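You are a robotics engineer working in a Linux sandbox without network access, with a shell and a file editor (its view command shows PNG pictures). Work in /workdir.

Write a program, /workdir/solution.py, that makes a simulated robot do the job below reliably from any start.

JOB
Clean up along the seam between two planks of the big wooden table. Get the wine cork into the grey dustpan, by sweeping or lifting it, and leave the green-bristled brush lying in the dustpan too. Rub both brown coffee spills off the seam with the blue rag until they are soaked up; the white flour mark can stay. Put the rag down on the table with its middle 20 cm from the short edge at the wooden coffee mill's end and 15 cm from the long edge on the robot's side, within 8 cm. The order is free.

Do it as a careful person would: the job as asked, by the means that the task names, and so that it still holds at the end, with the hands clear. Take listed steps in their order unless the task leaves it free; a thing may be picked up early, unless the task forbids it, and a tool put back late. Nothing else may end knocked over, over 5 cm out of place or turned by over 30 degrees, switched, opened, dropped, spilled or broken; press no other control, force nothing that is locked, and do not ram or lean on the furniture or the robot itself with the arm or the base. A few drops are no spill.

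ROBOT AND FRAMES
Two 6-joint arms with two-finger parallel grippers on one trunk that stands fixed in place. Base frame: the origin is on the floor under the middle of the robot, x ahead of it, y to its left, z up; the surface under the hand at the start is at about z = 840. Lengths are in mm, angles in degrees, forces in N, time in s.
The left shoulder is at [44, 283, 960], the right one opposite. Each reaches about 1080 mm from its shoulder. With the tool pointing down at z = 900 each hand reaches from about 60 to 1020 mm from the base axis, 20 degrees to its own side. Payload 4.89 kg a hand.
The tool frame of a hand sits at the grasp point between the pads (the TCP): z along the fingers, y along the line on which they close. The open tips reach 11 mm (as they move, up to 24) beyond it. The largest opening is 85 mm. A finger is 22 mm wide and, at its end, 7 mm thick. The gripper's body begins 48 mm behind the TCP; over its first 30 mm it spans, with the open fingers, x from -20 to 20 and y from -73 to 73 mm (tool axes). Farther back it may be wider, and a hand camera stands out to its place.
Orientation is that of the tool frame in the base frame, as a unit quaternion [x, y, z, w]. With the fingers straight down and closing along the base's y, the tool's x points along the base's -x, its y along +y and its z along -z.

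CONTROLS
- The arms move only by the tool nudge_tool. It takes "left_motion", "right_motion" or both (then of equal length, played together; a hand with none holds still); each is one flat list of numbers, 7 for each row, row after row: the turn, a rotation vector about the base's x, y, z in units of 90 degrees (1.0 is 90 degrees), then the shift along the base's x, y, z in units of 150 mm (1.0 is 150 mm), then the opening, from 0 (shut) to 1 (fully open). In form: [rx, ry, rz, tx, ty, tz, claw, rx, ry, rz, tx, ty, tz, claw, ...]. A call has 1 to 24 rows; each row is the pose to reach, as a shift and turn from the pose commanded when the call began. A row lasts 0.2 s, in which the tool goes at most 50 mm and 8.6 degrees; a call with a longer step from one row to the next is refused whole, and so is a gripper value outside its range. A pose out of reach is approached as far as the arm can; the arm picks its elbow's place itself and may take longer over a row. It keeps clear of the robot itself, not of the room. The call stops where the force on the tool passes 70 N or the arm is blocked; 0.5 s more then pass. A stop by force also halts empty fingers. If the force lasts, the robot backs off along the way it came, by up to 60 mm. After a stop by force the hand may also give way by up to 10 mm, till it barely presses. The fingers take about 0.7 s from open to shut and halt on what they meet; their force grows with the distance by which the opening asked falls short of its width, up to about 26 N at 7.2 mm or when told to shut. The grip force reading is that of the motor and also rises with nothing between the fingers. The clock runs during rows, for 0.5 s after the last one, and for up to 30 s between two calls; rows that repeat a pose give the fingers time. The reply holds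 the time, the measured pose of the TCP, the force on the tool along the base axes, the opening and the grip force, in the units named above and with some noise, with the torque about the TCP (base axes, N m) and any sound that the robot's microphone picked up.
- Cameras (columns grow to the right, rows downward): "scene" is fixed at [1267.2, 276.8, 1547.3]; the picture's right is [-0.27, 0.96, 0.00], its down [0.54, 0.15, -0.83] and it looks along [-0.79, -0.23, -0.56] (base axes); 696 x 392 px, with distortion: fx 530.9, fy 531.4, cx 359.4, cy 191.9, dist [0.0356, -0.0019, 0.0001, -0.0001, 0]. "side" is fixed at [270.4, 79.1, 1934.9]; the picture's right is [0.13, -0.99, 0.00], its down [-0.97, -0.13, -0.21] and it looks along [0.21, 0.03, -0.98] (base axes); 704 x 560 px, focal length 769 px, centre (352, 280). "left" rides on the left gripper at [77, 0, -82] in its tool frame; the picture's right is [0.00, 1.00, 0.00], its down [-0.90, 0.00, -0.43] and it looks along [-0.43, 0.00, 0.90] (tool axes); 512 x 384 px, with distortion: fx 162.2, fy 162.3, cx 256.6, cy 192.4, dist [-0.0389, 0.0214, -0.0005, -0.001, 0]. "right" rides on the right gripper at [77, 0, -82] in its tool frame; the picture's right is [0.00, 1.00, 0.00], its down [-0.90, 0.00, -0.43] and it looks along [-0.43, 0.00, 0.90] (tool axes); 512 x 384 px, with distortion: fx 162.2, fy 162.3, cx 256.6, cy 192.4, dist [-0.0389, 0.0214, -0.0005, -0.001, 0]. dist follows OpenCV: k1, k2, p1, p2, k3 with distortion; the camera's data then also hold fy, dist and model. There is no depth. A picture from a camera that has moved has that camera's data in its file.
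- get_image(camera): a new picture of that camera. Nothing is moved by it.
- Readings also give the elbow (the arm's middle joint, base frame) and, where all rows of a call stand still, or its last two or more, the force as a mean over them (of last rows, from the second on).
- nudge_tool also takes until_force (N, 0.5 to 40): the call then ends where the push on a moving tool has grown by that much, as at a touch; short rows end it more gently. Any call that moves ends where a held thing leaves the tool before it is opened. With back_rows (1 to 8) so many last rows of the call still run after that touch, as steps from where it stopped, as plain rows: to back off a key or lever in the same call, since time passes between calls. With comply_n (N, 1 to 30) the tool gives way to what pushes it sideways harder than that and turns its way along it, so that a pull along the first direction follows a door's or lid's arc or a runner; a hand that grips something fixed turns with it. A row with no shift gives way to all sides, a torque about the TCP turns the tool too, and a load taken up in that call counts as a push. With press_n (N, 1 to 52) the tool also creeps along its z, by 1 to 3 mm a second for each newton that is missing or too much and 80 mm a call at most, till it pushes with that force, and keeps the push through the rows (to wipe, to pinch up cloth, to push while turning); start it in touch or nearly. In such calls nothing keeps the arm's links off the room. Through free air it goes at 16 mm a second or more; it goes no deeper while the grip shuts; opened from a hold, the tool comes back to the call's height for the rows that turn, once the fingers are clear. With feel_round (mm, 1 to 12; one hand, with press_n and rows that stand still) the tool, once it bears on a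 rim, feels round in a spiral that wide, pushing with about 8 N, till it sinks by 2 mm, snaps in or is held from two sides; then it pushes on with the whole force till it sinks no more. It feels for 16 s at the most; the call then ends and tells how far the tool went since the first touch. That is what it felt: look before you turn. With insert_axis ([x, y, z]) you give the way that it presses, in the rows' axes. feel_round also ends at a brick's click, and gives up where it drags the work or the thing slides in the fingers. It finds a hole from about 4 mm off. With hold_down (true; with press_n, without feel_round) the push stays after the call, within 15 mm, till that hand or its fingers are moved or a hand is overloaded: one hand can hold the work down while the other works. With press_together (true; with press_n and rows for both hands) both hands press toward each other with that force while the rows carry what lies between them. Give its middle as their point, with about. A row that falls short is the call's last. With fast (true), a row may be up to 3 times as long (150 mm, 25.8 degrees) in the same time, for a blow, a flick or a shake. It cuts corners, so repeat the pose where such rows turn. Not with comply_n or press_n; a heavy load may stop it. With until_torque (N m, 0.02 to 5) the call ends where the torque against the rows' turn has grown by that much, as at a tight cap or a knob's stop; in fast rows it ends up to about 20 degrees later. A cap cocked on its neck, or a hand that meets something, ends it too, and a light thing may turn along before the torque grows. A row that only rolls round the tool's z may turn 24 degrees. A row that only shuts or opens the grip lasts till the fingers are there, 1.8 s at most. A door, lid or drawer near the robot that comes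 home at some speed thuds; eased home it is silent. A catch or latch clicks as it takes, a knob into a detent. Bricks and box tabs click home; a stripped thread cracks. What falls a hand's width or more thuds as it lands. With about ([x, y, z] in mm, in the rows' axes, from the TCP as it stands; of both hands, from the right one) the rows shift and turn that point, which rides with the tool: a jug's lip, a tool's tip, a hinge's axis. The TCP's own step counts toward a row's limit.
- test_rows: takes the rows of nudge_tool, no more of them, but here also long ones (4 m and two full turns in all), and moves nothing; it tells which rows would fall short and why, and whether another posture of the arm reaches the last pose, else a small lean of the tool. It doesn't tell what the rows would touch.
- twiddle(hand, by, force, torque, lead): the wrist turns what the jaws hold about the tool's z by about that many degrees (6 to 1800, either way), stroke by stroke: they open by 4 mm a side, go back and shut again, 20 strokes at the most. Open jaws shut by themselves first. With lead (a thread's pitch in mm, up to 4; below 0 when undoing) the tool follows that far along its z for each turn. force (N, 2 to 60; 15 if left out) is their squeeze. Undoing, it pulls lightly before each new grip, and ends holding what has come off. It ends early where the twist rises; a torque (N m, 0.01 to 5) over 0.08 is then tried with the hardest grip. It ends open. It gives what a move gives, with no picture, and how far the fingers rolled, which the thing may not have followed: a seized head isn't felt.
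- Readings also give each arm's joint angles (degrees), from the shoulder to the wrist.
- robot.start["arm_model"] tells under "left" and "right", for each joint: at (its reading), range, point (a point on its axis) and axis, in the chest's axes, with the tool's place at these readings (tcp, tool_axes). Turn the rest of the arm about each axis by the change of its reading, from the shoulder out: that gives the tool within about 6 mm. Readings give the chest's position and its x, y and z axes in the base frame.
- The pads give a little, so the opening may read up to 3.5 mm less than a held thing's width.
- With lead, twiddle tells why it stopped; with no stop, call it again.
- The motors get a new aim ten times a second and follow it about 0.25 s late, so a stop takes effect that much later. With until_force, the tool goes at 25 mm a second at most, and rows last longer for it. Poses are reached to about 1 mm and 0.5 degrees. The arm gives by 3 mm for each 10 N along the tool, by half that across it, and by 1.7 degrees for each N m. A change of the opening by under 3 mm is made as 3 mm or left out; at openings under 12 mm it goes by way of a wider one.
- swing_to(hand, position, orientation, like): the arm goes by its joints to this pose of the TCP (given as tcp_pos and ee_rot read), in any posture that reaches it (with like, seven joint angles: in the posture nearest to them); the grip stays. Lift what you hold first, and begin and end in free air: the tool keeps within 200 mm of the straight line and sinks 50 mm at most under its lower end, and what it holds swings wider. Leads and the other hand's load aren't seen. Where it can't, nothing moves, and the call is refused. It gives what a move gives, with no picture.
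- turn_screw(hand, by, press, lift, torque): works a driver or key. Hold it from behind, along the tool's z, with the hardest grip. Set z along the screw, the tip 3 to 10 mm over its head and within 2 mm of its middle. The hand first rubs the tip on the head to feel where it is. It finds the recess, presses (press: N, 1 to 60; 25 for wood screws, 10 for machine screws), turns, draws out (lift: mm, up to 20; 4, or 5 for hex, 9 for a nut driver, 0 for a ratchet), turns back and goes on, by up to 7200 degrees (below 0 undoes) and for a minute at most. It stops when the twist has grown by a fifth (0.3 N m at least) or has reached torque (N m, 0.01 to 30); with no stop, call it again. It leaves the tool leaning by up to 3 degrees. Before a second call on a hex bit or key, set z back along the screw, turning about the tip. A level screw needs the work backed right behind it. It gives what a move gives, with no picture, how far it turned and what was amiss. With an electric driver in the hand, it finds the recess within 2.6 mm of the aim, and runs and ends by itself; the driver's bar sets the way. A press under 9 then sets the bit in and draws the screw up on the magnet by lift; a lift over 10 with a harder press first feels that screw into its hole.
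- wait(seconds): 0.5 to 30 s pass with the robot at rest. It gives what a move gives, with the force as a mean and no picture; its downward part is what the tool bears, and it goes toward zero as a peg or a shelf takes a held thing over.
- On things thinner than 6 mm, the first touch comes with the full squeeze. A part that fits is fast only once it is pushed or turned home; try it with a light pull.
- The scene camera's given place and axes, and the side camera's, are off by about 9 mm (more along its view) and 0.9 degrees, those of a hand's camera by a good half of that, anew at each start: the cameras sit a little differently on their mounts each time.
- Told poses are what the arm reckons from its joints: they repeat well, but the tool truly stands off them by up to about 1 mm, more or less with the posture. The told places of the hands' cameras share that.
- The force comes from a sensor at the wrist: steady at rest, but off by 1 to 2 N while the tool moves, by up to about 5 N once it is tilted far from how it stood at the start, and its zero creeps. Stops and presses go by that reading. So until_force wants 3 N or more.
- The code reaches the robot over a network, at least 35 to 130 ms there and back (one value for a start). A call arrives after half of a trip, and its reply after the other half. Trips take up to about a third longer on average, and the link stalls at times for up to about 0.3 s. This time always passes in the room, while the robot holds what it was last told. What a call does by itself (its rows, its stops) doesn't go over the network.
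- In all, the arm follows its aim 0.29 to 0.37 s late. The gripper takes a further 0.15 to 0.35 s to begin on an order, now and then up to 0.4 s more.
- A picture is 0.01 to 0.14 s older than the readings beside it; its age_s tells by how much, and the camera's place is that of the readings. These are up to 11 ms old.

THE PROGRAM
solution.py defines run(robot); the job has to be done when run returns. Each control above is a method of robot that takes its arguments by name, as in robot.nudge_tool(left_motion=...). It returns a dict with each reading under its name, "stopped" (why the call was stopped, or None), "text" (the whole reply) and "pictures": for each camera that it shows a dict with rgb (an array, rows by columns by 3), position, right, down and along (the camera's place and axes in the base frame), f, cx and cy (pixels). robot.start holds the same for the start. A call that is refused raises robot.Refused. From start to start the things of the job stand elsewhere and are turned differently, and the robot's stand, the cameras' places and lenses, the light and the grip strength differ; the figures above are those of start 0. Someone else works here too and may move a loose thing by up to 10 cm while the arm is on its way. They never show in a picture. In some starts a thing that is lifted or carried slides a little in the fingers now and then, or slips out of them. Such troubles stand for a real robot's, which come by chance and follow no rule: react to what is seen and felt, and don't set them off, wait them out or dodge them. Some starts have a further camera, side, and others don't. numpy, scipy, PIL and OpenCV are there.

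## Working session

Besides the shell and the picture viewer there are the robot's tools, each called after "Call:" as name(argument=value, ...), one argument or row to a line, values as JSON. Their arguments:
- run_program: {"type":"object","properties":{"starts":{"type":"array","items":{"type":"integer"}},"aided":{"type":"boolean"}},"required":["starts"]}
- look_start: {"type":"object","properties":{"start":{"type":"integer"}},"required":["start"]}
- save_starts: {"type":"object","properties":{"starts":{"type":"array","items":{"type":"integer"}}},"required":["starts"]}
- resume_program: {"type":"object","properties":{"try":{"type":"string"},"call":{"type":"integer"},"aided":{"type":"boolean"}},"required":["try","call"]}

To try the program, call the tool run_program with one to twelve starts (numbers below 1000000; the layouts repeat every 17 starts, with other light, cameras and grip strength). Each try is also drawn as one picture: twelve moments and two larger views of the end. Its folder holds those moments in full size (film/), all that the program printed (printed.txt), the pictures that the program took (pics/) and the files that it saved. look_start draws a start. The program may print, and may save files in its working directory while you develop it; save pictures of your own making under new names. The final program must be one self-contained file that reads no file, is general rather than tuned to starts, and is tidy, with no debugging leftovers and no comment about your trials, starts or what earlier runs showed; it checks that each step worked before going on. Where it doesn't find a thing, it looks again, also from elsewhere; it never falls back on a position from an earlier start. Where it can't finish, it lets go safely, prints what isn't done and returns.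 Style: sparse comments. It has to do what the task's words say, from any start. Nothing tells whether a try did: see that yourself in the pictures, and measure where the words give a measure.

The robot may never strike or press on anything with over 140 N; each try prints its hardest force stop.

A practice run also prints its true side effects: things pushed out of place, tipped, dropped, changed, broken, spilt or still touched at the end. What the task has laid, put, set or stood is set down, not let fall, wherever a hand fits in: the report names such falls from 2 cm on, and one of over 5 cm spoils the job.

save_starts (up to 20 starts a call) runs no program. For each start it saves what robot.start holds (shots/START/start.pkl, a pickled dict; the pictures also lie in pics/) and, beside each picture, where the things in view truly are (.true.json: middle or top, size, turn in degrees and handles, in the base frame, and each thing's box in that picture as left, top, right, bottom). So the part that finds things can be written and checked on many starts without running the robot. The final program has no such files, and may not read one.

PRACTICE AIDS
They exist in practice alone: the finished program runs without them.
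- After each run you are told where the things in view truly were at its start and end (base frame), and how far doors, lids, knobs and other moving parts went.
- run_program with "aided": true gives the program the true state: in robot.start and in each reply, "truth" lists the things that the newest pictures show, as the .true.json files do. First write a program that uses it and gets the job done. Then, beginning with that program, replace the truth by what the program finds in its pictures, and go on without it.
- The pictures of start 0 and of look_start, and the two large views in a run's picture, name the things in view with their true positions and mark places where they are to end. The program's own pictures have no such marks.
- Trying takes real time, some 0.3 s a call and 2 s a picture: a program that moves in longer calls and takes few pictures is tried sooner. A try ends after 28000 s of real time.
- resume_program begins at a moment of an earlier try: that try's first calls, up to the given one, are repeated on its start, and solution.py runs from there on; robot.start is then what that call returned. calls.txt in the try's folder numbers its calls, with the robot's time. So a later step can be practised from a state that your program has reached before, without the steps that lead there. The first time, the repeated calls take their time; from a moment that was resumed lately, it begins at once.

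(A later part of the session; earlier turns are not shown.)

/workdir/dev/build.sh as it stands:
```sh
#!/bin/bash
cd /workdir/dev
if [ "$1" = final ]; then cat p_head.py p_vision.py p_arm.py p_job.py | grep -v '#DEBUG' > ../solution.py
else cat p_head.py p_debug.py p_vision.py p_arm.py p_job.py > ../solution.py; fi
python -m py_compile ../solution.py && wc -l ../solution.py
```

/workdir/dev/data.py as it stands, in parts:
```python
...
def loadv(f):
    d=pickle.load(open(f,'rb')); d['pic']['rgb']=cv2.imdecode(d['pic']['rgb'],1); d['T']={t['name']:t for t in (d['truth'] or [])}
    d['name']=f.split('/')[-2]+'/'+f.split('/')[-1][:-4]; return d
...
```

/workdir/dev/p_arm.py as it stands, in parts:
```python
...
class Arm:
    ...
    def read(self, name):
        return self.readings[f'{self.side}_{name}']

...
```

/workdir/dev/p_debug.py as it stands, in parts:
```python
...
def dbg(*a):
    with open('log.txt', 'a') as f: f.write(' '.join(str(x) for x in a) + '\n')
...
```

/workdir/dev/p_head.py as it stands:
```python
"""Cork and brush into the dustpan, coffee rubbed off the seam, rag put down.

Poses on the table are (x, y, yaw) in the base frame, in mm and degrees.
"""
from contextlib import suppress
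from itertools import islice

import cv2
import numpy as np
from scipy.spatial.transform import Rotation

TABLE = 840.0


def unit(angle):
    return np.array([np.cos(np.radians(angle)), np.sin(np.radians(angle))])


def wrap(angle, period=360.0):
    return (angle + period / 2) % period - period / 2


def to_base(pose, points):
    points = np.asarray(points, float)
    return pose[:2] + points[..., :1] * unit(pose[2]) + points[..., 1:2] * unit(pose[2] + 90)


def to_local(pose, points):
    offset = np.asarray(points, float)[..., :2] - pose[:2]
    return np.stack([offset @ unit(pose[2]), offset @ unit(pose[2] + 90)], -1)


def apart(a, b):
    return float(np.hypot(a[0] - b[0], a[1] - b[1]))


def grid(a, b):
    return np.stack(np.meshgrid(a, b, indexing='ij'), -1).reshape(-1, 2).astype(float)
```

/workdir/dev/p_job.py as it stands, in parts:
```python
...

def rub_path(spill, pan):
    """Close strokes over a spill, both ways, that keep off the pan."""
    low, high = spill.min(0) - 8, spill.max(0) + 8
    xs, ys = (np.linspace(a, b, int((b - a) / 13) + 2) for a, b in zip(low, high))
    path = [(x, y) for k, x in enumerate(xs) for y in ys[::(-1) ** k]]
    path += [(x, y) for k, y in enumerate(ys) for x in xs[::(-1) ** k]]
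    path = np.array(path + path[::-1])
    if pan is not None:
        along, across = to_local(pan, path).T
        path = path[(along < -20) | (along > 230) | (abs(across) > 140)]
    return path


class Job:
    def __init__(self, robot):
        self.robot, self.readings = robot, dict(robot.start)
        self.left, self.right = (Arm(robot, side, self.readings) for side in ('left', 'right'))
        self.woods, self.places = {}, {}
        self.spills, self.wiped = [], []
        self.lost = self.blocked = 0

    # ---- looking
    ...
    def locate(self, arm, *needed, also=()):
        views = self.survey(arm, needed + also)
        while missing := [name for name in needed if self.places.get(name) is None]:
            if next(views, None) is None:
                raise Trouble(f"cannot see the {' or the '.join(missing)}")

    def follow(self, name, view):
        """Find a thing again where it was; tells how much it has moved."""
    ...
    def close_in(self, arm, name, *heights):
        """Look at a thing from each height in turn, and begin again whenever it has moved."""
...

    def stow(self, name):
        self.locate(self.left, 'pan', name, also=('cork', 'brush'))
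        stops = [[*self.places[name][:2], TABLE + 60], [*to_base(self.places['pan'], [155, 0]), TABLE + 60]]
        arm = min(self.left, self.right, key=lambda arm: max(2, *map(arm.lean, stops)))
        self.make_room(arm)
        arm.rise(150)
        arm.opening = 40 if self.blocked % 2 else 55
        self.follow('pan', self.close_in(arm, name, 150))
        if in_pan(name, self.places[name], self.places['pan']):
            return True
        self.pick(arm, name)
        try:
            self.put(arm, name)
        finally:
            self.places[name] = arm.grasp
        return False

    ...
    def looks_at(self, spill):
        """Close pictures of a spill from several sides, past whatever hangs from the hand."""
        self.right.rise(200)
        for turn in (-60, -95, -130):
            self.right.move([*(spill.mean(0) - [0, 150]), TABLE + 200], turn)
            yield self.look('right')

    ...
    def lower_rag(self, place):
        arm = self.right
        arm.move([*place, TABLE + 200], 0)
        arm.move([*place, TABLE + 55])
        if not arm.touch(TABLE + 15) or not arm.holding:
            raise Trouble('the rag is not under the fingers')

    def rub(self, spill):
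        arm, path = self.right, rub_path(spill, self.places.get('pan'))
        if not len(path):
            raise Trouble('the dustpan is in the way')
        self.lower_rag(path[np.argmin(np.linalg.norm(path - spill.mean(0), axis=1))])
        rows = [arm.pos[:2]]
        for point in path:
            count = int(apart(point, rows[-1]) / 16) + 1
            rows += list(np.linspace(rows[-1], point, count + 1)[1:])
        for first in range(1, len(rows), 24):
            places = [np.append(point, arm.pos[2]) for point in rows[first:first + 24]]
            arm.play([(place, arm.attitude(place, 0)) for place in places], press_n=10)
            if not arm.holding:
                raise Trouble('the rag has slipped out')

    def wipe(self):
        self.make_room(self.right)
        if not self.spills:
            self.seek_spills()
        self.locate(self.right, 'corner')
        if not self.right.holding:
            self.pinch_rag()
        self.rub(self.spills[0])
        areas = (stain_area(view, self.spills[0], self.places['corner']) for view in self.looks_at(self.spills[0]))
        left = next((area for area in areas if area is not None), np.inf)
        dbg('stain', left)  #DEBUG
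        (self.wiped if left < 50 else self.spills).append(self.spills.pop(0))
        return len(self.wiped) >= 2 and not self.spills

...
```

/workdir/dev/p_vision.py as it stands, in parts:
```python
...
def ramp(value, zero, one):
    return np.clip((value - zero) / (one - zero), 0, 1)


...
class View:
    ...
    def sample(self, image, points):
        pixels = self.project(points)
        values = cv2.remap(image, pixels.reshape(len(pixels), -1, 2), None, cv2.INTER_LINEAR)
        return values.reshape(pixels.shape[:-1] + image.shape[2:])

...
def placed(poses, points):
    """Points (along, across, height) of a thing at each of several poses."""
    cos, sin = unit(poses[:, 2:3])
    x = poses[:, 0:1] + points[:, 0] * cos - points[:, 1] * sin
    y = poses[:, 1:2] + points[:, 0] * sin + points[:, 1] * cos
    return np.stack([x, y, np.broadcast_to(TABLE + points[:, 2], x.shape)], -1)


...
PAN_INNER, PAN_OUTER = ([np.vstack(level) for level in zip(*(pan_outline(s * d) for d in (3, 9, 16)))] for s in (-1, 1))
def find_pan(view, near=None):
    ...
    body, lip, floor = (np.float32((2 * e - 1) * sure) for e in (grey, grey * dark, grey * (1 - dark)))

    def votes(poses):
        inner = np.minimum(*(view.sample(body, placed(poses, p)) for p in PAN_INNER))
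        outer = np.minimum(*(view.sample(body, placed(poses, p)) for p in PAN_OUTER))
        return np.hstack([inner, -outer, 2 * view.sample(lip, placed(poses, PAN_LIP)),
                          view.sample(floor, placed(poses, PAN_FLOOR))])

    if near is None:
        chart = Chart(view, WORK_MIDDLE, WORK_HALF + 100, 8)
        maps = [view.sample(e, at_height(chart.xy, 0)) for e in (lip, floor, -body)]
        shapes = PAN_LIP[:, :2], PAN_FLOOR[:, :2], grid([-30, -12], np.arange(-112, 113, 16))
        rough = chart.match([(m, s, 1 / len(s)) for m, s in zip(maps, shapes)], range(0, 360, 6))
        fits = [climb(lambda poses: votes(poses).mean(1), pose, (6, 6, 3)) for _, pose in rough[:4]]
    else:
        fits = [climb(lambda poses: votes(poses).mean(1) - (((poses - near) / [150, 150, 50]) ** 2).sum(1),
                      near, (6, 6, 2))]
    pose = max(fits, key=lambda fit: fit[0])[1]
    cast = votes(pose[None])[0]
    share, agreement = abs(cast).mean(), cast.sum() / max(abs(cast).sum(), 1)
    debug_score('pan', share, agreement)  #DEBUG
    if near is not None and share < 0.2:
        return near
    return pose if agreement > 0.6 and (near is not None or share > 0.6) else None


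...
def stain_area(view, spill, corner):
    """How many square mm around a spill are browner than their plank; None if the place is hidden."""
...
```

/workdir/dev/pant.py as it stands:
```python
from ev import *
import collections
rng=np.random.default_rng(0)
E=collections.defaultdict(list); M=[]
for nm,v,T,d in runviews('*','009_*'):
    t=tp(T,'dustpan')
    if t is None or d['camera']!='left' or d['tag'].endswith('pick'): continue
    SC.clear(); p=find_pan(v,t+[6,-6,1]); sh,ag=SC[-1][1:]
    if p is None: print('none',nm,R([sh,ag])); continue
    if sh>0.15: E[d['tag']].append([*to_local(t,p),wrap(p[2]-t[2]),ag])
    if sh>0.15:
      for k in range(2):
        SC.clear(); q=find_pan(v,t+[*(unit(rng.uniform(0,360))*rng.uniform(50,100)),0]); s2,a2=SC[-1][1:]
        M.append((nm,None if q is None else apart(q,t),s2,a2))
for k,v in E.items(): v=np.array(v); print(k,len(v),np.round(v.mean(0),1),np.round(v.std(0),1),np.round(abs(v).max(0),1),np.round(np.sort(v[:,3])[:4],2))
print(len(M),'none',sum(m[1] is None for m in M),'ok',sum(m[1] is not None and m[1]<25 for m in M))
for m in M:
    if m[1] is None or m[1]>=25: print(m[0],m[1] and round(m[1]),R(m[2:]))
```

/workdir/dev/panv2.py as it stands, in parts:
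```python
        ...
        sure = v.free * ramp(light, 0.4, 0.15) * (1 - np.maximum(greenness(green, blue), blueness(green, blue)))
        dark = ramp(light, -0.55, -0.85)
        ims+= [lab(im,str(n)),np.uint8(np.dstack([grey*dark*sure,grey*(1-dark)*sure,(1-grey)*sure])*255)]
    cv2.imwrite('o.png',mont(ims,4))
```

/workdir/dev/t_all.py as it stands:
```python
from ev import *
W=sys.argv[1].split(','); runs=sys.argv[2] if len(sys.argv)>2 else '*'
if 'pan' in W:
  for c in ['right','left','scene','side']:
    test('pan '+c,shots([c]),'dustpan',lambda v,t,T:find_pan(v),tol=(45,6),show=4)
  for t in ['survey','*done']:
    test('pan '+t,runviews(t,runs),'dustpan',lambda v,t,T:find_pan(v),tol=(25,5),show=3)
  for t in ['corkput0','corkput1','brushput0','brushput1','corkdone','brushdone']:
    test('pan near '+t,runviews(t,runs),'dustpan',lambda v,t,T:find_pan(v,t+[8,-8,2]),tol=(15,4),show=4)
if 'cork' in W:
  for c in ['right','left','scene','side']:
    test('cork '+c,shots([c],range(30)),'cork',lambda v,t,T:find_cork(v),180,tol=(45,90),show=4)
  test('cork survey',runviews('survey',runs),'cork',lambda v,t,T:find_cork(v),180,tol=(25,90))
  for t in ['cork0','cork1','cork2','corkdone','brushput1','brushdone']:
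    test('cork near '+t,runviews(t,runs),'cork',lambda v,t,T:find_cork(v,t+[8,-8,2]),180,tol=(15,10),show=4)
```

```bash
cd /workdir/dev; python - <<'E'
s=open('p_vision.py').read()
a=s.index("    dark = ramp(light, -0.55, -0.85)\n"); b=s.index("        return np.hstack([inner")
print(s[a:b])
new='''    dark, darker, black = (ramp(light, edge, edge - 0.3) for edge in (-0.55, -0.75, -1.2))
    body, lip, floor = (np.float32((2 * e - 1) * sure) for e in (grey, grey * dark, grey * (1 - darker)))
    beside = np.float32(body * (1 - black))  # the robot's own trunk may show behind the pan

    def votes(poses):
        inner = np.minimum(*(view.sample(body, placed(poses, p)) for p in PAN_INNER))
        outer = np.minimum(*(view.sample(beside, placed(poses, p)) for p in PAN_OUTER))
'''
open('p_vision.v1','w').write(s)
open('p_vision.py','w').write(s[:a]+new+s[b:])
E
sed -i 's/^for m in M:/for m in []:/' pant.py; echo "print('wrong',sum(m[1] is not None and m[1]>=25 and m[2]>0.2 for m in M))" >> pant.py
python pant.py; python panv2.py; python t_all.py pan '009_*' 2>&1 | cut -c1-170 | head -24; cp p_vision.py p_vision.v2; cp p_vision.v1 p_vision.py; echo OLD; python pant.py; cp p_vision.v2 p_vision.py
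```

```text
    dark = ramp(light, -0.55, -0.85)
    body, lip, floor = (np.float32((2 * e - 1) * sure) for e in (grey, grey * dark, grey * (1 - dark)))

    def votes(poses):
        inner = np.minimum(*(view.sample(body, placed(poses, p)) for p in PAN_INNER))
        outer = np.minimum(*(view.sample(body, placed(poses, p)) for p in PAN_OUTER))

corksurvey 25 [3.1 1.1 0.1 1. ] [4.  6.  0.5 0. ] [13.5 11.2  1.   1. ] [0.89 0.89 0.89 0.91]
corkclosein 36 [ 0.8 -0.3  0.2  0.9] [5.1 4.3 0.8 0.1] [ 9.  11.2  2.   1. ] [0.74 0.81 0.82 0.83]
corkput 20 [ 0.8 -5.   0.6  0.9] [5.5 4.5 0.7 0.1] [18.  13.5  3.   1. ] [0.72 0.78 0.79 0.88]
brushclosein 42 [ 0.8 -2.5  0.1  0.9] [4.9 4.9 0.8 0.1] [11.2 13.5  1.8  1. ] [0.6  0.69 0.77 0.78]
brushput 30 [ 1.4 -1.6  0.3  0.9] [3.8 6.5 1.7 0.1] [ 9.  18.   3.5  1. ] [0.73 0.77 0.8  0.85]
brushsurvey 1 [14.2  9.8  0.5  1. ] [0. 0. 0. 0.] [14.2  9.8  0.5  1. ] [0.95]
308 none 208 ok 57
wrong 26
126 [450.92663145 204.43949494  96.        ] [460.5   207.75   96.375] [0.91, 0.88] [ 5.045217  -0.2240179 -0.5446701] [ 4.977474   -0.22203496 -0.5421769 ]
129 [450.92663145 204.43949494  96.        ] [467.25  210.75   96.625] [0.56, 0.6] [ 5.045217  -0.2240179 -0.5446701] [ 5.0368958  -0.21317759 -0.5214522 ]
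134 [450.92663145 204.43949494  96.        ] [462.75  210.     95.125] [0.58, 0.62] [ 5.045217  -0.2240179 -0.5446701] [ 5.0212126  -0.21316738 -0.5215714 ]
187 [450.92663145 204.43949494  96.        ] [460.5   207.75   96.375] [0.9, 0.87] [ 5.045217  -0.2240179 -0.5446701] [ 4.9924636  -0.22154015 -0.5424126 ]
pan right ok 50 bad 7 0.26s err [9.2 0.4] [24.8  1.5] score [0.63 0.72] [1. 1.]
     17_right None [[0.42, 0.94]]
     22_right None [[0.4, 0.99]]
     23_right None [[0.57, 0.99]]
     26_right None [[0.41, 0.99]]
pan left ok 57 bad 0 0.26s err [5.3 0.4] [13.7  1.1] score [0.67 0.82] [1.05 1.  ]
pan scene ok 57 bad 0 0.27s err [15.5  0.4] [37.1  1.9] score [0.85 0.77] [1.07 1.  ]
pan side ok 50 bad 7 0.26s err [7.  0.4] [25.2  4.5] score [0.78 0.61] [1.08 1.  ]
     9_side [222.67, 180.0] [0.91, 0.61]
     18_side [245.64, 0.0] [0.74, 0.63]
     31_side None [[0.79, 0.58]]
     35_side None [[0.76, 0.59]]
pan survey ok 16 bad 1 0.29s err [6.9 0.4] [17.6  0.8] score [0.64 0.83] [1.03 0.97]
     009_start107/v018_survey None [[0.48, 0.67]]
pan *done ok 0 bad 0 0.00s
pan near corkput0 ok 0 bad 0 0.00s
pan near corkput1 ok 0 bad 0 0.00s
pan near brushput0 ok 0 bad 0 0.00s
pan near brushput1 ok 0 bad 0 0.00s
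pan near corkdone ok 0 bad 0 0.00s
pan near brushdone ok 0 bad 0 0.00s
OLD
corksurvey 25 [3.1 1.1 0.1 1. ] [4.  6.  0.5 0. ] [13.5 11.2  1.   1. ] [0.87 0.89 0.89 0.9 ]
corkclosein 36 [ 0.8 -0.8  0.1  0.9] [5.1 4.6 0.7 0.1] [ 9. 12.  2.  1.] [0.64 0.71 0.76 0.76]
corkput 20 [ 1.1 -5.3  0.6  0.9] [5.5 4.4 0.9 0.1] [18.  13.5  3.   1. ] [0.62 0.7  0.7  0.71]
brushclosein 41 [ 0.9 -2.5  0.1  0.8] [4.9 4.8 0.7 0.1] [12.  13.5  1.2  1. ] [0.65 0.71 0.71 0.73]
brushput 30 [ 1.4 -2.   0.5  0.9] [4.1 6.7 1.6 0.1] [ 9.8 18.   3.8  1. ] [0.65 0.7  0.71 0.75]
brushsurvey 1 [14.2  9.8  0.5  0.9] [0. 0. 0. 0.] [14.2  9.8  0.5  0.9] [0.95]
306 none 221 ok 47
wrong 18
```

```bash
cd /workdir/dev; cp p_job.py p_job.v1; python - <<'E'
def rep(f,pairs):
    s=open(f).read()
    for a,b in pairs:
        assert s.count(a)==1,(a,s.count(a)); s=s.replace(a,b)
    open(f,'w').write(s)
rep('p_vision.py',[("""    if near is not None and share < 0.2:
        return near
    return pose if agreement > 0.6 and (near is not None or share > 0.6) else None
""","""    if near is None:
        return pose if agreement > 0.68 and share > 0.6 else None
    return near if share < 0.2 else pose if agreement > 0.6 else None
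""")])
s=open('p_job.py').read()
a=s.index("def rub_path"); b=s.index("class Job:")
s=s[:a]+'''def rub_path(spill, pan, clearance):
    """Close strokes over a spill, both ways; they begin and end on its side away from the pan and keep off it."""
    ends = np.array([spill.min(0) - 8, spill.max(0) + 8])
    if pan is not None:
        ends = np.where(spill.mean(0) > to_base(pan, [110, 0]), ends[::-1], ends)
    xs, ys = (np.linspace(a, b, int(abs(b - a) / 13) + 2) for a, b in ends.T)
    path = [(x, y) for k, x in enumerate(xs) for y in ys[::(-1) ** k]]
    path += [(x, y) for k, y in enumerate(ys) for x in xs[::(-1) ** k]]
    path = np.array(path + path[::-1])
    if pan is None:
        return path
    nearest = to_base(pan, np.clip(to_local(pan, path), [0, -123], [215, 123]))
    gaps = np.linalg.norm(path - nearest, axis=1, keepdims=True)
    return (nearest + (path - nearest) * np.maximum(gaps, clearance) / np.maximum(gaps, 1))[gaps[:, 0] > 1]


'''+s[b:]
open('p_job.py','w').write(s)
rep('p_job.py',[
("        self.spills, self.wiped = [], []\n","        self.spills, self.wiped, self.clearance = [], [], 33\n"),
("rub_path(spill, self.places.get('pan'))","rub_path(spill, self.places.get('pan'), self.clearance)"),
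("        self.lower_rag(path[np.argmin(np.linalg.norm(path - spill.mean(0), axis=1))])\n","        self.lower_rag(path[0])\n"),
("""        self.rub(self.spills[0])
        areas = (stain_area(view, self.spills[0], self.places['corner']) for view in self.looks_at(self.spills[0]))
        left = next((area for area in areas if area is not None), np.inf)
        dbg('stain', left)  #DEBUG
        (self.wiped if left < 50 else self.spills).append(self.spills.pop(0))
""","""        spill = self.spills[0]
        self.rub(spill)
        areas = (stain_area(view, spill, self.places['corner']) for view in self.looks_at(spill))
        left = next((area for area in areas if area is not None), np.inf)
        dbg('stain', left)  #DEBUG
        if left < 50:
            self.wiped.append(self.spills.pop(0))
        else:
            self.spills, self.clearance = self.spills[1:] + [spill], 20
"""),
("""    def stow(self, name):
        self.locate(self.left""","""    def stow(self, name):
        seen_earlier = self.places.get('pan') is not None
        self.locate(self.left"""),
("""        self.follow('pan', self.close_in(arm, name, 150))
""","""        view = self.close_in(arm, name, 150)
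        if seen_earlier:
            self.follow('pan', view)
"""),
])
E
./build.sh; cat > pathv.py <<'E'
from ev import *
exec(open('p_job.py').read().split('class Job')[0])
im=np.full((700,1200,3),255,np.uint8)
for i,run in enumerate(['009_start108','009_start110']):
    d=loadv(sorted(glob.glob(f'/workdir/runs/{run}/v*looksat.pkl'))[-1]); sp=d['spills'][0]; pan=d['places']['pan']; c=sp.mean(0)
    f=lambda p:(int(300+600*i+(p[0]-c[0])*4),int(350-(p[1]-c[1])*4))
    for p in sp: cv2.circle(im,f(p),4,(120,160,200),-1)
    cv2.polylines(im,[np.array([f(p) for p in to_base(pan,[[0,123],[0,-123],[215,-123],[215,123]])])],True,(0,0,0),2)
    P=rub_path(sp,pan,33); cv2.polylines(im,[np.array([f(p) for p in P])],False,(255,0,0),1); cv2.circle(im,f(P[0]),8,(0,0,255),2); print(len(P))
cv2.imwrite('o.png',im)
E
python pathv.py; python t_all.py pan '009_*' 2>&1 | cut -c1-170 | head -14
```

```text
902 ../solution.py
144
144
pan right ok 50 bad 7 0.25s err [9.2 0.4] [24.8  1.5] score [0.63 0.72] [1. 1.]
     17_right None [[0.42, 0.94]]
     22_right None [[0.4, 0.99]]
     23_right None [[0.57, 0.99]]
     26_right None [[0.41, 0.99]]
pan left ok 57 bad 0 0.25s err [5.3 0.4] [13.7  1.1] score [0.67 0.82] [1.05 1.  ]
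pan scene ok 57 bad 0 0.26s err [15.5  0.4] [37.1  1.9] score [0.85 0.77] [1.07 1.  ]
pan side ok 49 bad 8 0.26s err [7.  0.4] [25.2  0.8] score [0.78 0.76] [1.08 1.  ]
     9_side None [[0.91, 0.61]]
     18_side None [[0.74, 0.63]]
     31_side None [[0.79, 0.58]]
     35_side None [[0.76, 0.59]]
pan survey ok 16 bad 1 0.29s err [6.9 0.4] [17.6  0.8] score [0.64 0.83] [1.03 0.97]
     009_start107/v018_survey None [[0.48, 0.67]]
```

View /workdir/dev/o.png

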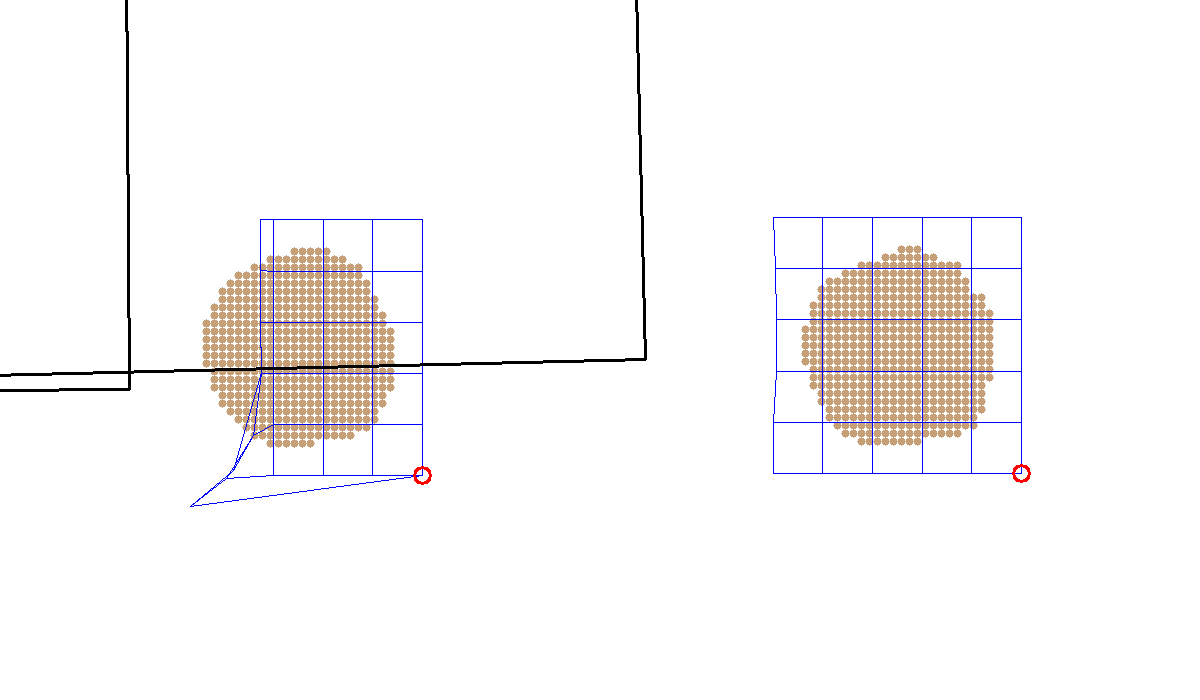

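```bash
cd /workdir/dev; python - <<'E'
s=open('p_job.py').read()
a=s.index("def rub_path"); b=s.index("class Job:")
s=s[:a]+'''def off_pan(points, pan):
    """The way from the pan's nearest point to each of these, and its length."""
    ways = points - to_base(pan, np.clip(to_local(pan, points), [0, -123], [215, 123]))
    return ways, np.linalg.norm(ways, axis=1, keepdims=True)


def rub_path(spill, pan, overshoot):
    """Close strokes both ways, begun away from the pan; toward it they pass the spill by overshoot at most."""
    ends = np.array([spill.min(0) - 8, spill.max(0) + 8])
    if pan is not None:
        ends = np.where(spill.mean(0) > to_base(pan, [110, 0]), ends[::-1], ends)
    xs, ys = (np.linspace(a, b, int(abs(b - a) / 13) + 2) for a, b in ends.T)
    path = [(x, y) for k, x in enumerate(xs) for y in ys[::(-1) ** k]]
    path += [(x, y) for k, y in enumerate(ys) for x in xs[::(-1) ** k]]
    path = np.array(path + path[::-1])
    if pan is None:
        return path
    clearance = np.clip(off_pan(spill, pan)[1].min() - overshoot, 17, 45)
    ways, gaps = off_pan(path, pan)
    return (path + ways * np.maximum(clearance - gaps, 0) / np.maximum(gaps, 1))[gaps[:, 0] > 1]


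'''+s[b:]
s=s.replace("self.spills, self.wiped, self.clearance = [], [], 33","self.spills, self.wiped, self.overshoot = [], [], -3").replace("self.places.get('pan'), self.clearance)","self.places.get('pan'), self.overshoot)").replace("self.spills, self.clearance = self.spills[1:] + [spill], 20","self.spills, self.overshoot = self.spills[1:] + [spill], 8")
open('p_job.py','w').write(s)
E
sed -i 's/rub_path(sp,pan,33)/rub_path(sp,pan,-3)/; s/300+600\*i+(p\[0\]-c\[0\])\*4/300+600*i+max((p[0]-c[0])*4,-295)/' pathv.py; python pathv.py; ./build.sh
```

```text
144
144
908 ../solution.py
```

View /workdir/dev/o.png

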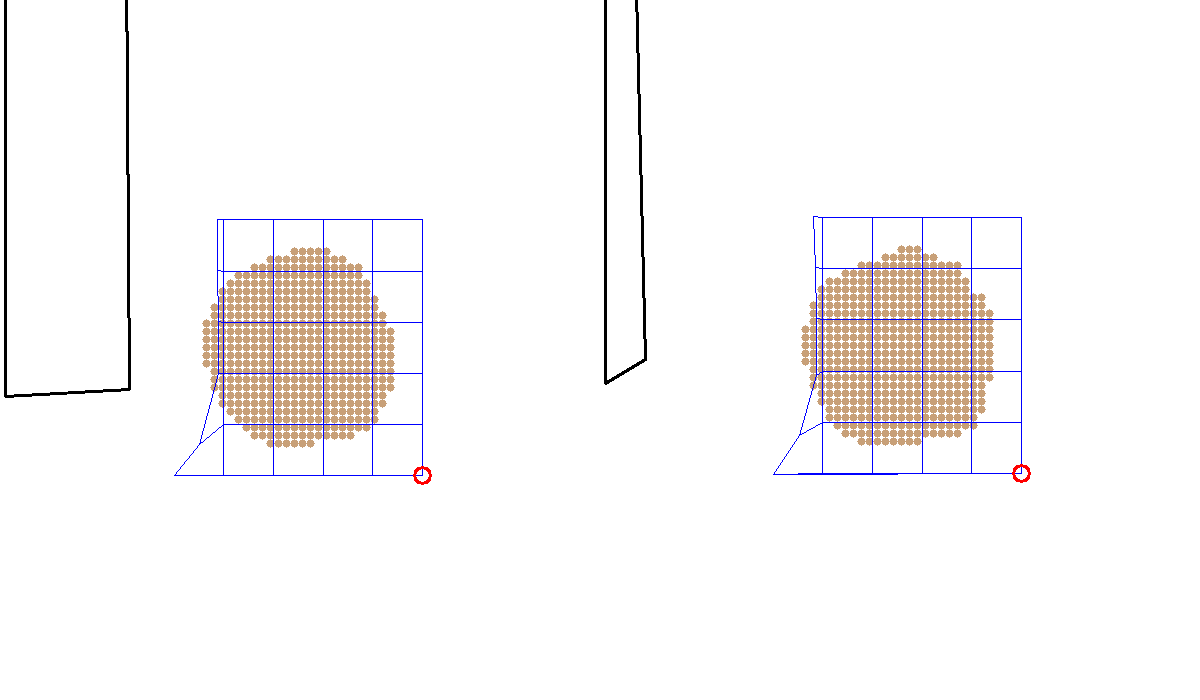

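Call:
run_program(
  starts=[206,105,112,116,110,109],
  aided=true,
)

```text
start 206: the program ran to its end; ended at 242 s after 106 calls; force stops 0; side effects: none; picture: runs/012_start206/film.png
truly, at the start (base frame, mm): cork middle [537.0, 63.0, 850.0], turned -103.0 degrees; dustpan middle [450.0, 358.0, 872.0], turned -90.0 degrees; pastry brush middle [490.0, -124.0, 846.0], turned -175.0 degrees; blue rag middle [717.0, -208.0, 841.0], its own corners [[830.0, -297.0, 841.0], [808.0, -101.0, 841.0], [611.0, -122.0, 841.0], [633.0, -318.0, 841.0]], 100% lying open; preparing table top [780.0, 730.0, 840.0], turned 90.0 degrees; walnut middle [752.0, 302.0, 857.0], turned -166.0 degrees; nut bowl middle [780.0, 320.0, 859.0], turned 90.0 degrees
truly, at the end (base frame, mm): cork middle [492.0, 354.0, 854.0], turned -90.0 degrees; dustpan middle [450.0, 358.0, 872.0], turned -90.0 degrees; pastry brush middle [458.0, 303.0, 849.0], turned 142.0 degrees; blue rag middle [492.0, -148.0, 850.0], its own corners [[547.0, -179.0, 847.0], [548.0, -109.0, 841.0], [460.0, -106.0, 841.0], [430.0, -167.0, 842.0]], 39% lying open; preparing table top [780.0, 730.0, 840.0], turned 90.0 degrees; orange half middle [750.0, 585.0, 871.0], turned 90.0 degrees; orange half middle [750.0, 675.0, 871.0], turned 90.0 degrees; fruit board middle [750.0, 630.0, 847.0], turned 94.0 degrees
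truly, parts that move: coffee mill crank turns from 0 (shut) to 360 (open) degrees: 0 at the start, 0 to 0 on the way, 0 at the end; coffee mill drawer slides from 0 (shut) to 70 (open) mm: 0 at the start, 0 to 0 on the way, 0 at the end
Done: cork into the dustpan
Done: brush into the dustpan
Done: spills rubbed off
Done: rag put down

start 105: the program ran to its end; ended at 250 s after 108 calls; force stops 0; side effects: none; picture: runs/012_start105/film.png
truly, at the start (base frame, mm): cork middle [543.0, 18.0, 850.0], turned -5.0 degrees; dustpan middle [500.0, 358.0, 872.0], turned -90.0 degrees; pastry brush middle [463.0, -219.0, 846.0], turned -40.0 degrees; blue rag middle [767.0, -208.0, 841.0], its own corners [[880.0, -297.0, 841.0], [858.0, -101.0, 841.0], [661.0, -122.0, 841.0], [683.0, -318.0, 841.0]], 100% lying open; preparing table top [830.0, 730.0, 840.0], turned 90.0 degrees; walnut middle [802.0, 302.0, 857.0], turned -166.0 degrees; walnut middle [830.0, 353.0, 857.0], turned 86.0 degrees; nut bowl middle [830.0, 320.0, 859.0], turned 90.0 degrees; walnut middle [845.0, 311.0, 859.0], turned -31.0 degrees
truly, at the end (base frame, mm): cork middle [548.0, 338.0, 854.0], turned -89.0 degrees; dustpan middle [500.0, 358.0, 872.0], turned -90.0 degrees; pastry brush middle [504.0, 300.0, 849.0], turned 144.0 degrees; blue rag middle [543.0, -144.0, 852.0], its own corners [[553.0, -127.0, 841.0], [592.0, -148.0, 841.0], [509.0, -116.0, 841.0], [477.0, -192.0, 842.0]], 28% lying open; preparing table top [830.0, 730.0, 840.0], turned 90.0 degrees
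truly, parts that move: coffee mill drawer slides from 0 (shut) to 70 (open) mm: 0 at the start, 0 to 0 on the way, 0 at the end
Done: cork into the dustpan
Done: brush into the dustpan
Done: spills rubbed off
Done: rag put down

start 112: the program ran to its end; ended at 242 s after 104 calls; force stops 0; side effects: none; picture: runs/012_start112/film.png
truly, at the start (base frame, mm): cork middle [517.0, -46.0, 850.0], turned -168.0 degrees; dustpan middle [500.0, 308.0, 872.0], turned -90.0 degrees; pastry brush middle [472.0, -228.0, 846.0], turned -150.0 degrees; blue rag middle [767.0, -258.0, 841.0], its own corners [[880.0, -347.0, 841.0], [858.0, -151.0, 841.0], [661.0, -172.0, 841.0], [683.0, -368.0, 841.0]], 100% lying open; walnut middle [802.0, 252.0, 857.0], turned -166.0 degrees
truly, at the end (base frame, mm): cork middle [560.0, 287.0, 854.0], turned -91.0 degrees; dustpan middle [500.0, 308.0, 872.0], turned -90.0 degrees; pastry brush middle [496.0, 244.0, 849.0], turned 147.0 degrees; blue rag middle [538.0, -188.0, 852.0], its own corners [[623.0, -193.0, 842.0], [566.0, -167.0, 845.0], [518.0, -162.0, 841.0], [496.0, -243.0, 842.0]], 32% lying open
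truly, parts that move: coffee mill crank turns from 0 (shut) to 360 (open) degrees: 0 at the start, 0 to 0 on the way, 0 at the end; coffee mill drawer slides from 0 (shut) to 70 (open) mm: 0 at the start, 0 to 0 on the way, 0 at the end
Done: cork into the dustpan
Done: brush into the dustpan
Done: spills rubbed off
Done: rag put down

start 116: the program ran to its end; ended at 236 s after 102 calls; force stops 0; side effects: none; picture: runs/012_start116/film.png
truly, at the start (base frame, mm): cork middle [516.0, -54.0, 850.0], turned 107.0 degrees; dustpan middle [500.0, 308.0, 872.0], turned -90.0 degrees; pastry brush middle [507.0, -170.0, 846.0], turned -148.0 degrees; blue rag middle [767.0, -258.0, 841.0], its own corners [[880.0, -347.0, 841.0], [858.0, -151.0, 841.0], [661.0, -172.0, 841.0], [683.0, -368.0, 841.0]], 100% lying open; preparing table top [830.0, 680.0, 840.0], turned 90.0 degrees
truly, at the end (base frame, mm): cork middle [548.0, 293.0, 854.0], turned 89.0 degrees; dustpan middle [500.0, 308.0, 872.0], turned -90.0 degrees; pastry brush middle [501.0, 244.0, 849.0], turned 146.0 degrees; blue rag middle [539.0, -198.0, 854.0], its own corners [[563.0, -225.0, 841.0], [589.0, -144.0, 844.0], [511.0, -149.0, 841.0], [471.0, -234.0, 843.0]], 30% lying open; preparing table top [830.0, 680.0, 840.0], turned 90.0 degrees
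truly, parts that move: coffee mill drawer slides from 0 (shut) to 70 (open) mm: 0 at the start, 0 to 0 on the way, 0 at the end
Done: cork into the dustpan
Done: brush into the dustpan
Done: spills rubbed off
Done: rag put down

start 110: the program ran to its end; ended at 229 s after 102 calls; force stops 0; side effects: none; picture: runs/012_start110/film.png
truly, at the start (base frame, mm): cork middle [587.0, -44.0, 850.0], turned 151.0 degrees; dustpan middle [500.0, 358.0, 872.0], turned -90.0 degrees; pastry brush middle [508.0, -188.0, 846.0], turned -174.0 degrees; blue rag middle [767.0, -208.0, 841.0], its own corners [[880.0, -297.0, 841.0], [858.0, -101.0, 841.0], [661.0, -122.0, 841.0], [683.0, -318.0, 841.0]], 100% lying open; walnut middle [802.0, 302.0, 857.0], turned -166.0 degrees; nut bowl middle [830.0, 320.0, 859.0], turned 90.0 degrees; walnut middle [830.0, 353.0, 857.0], turned 86.0 degrees; walnut middle [845.0, 311.0, 859.0], turned -31.0 degrees
truly, at the end (base frame, mm): cork middle [550.0, 346.0, 854.0], turned 91.0 degrees; dustpan middle [500.0, 358.0, 872.0], turned -90.0 degrees; pastry brush middle [498.0, 290.0, 850.0], turned 145.0 degrees; blue rag middle [537.0, -142.0, 852.0], its own corners [[585.0, -149.0, 848.0], [568.0, -129.0, 845.0], [520.0, -118.0, 843.0], [499.0, -151.0, 841.0]], 25% lying open
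truly, parts that move: coffee mill drawer slides from 0 (shut) to 70 (open) mm: 0 at the start, 0 to 0 on the way, 0 at the end
Done: cork into the dustpan
Done: brush into the dustpan
Done: spills rubbed off
Done: rag put down

start 109: the program ran to its end; ended at 260 s after 116 calls; force stops 0; side effects: none; picture: runs/012_start109/film.png
truly, at the start (base frame, mm): cork middle [536.0, 73.0, 850.0], turned 128.0 degrees; dustpan middle [450.0, 358.0, 872.0], turned -90.0 degrees; pastry brush middle [385.0, -122.0, 846.0], turned 66.0 degrees; blue rag middle [717.0, -208.0, 841.0], its own corners [[830.0, -297.0, 841.0], [808.0, -101.0, 841.0], [611.0, -122.0, 841.0], [633.0, -318.0, 841.0]], 100% lying open; walnut middle [752.0, 302.0, 857.0], turned -166.0 degrees; nut bowl middle [780.0, 320.0, 859.0], turned 90.0 degrees; walnut middle [780.0, 354.0, 857.0], turned 86.0 degrees; walnut middle [795.0, 312.0, 859.0], turned -31.0 degrees
truly, at the end (base frame, mm): cork middle [499.0, 338.0, 854.0], turned 90.0 degrees; dustpan middle [450.0, 358.0, 872.0], turned -90.0 degrees; pastry brush middle [446.0, 297.0, 849.0], turned 148.0 degrees; blue rag middle [485.0, -139.0, 853.0], its own corners [[531.0, -122.0, 844.0], [514.0, -65.0, 843.0], [474.0, -134.0, 843.0], [441.0, -151.0, 845.0]], 27% lying open; orange half middle [750.0, 585.0, 871.0], turned 90.0 degrees; orange half middle [750.0, 675.0, 871.0], turned 90.0 degrees; fruit board middle [750.0, 630.0, 847.0], turned 94.0 degrees
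truly, parts that move: coffee mill drawer slides from 0 (shut) to 70 (open) mm: 0 at the start, 0 to 0 on the way, 0 at the end
TROUBLE stopped in row 13 (left hand): the held thing left the tool; the commanded pose is now the
Done: cork into the dustpan
Done: brush into the dustpan
Done: spills rubbed off
Done: rag put down
```

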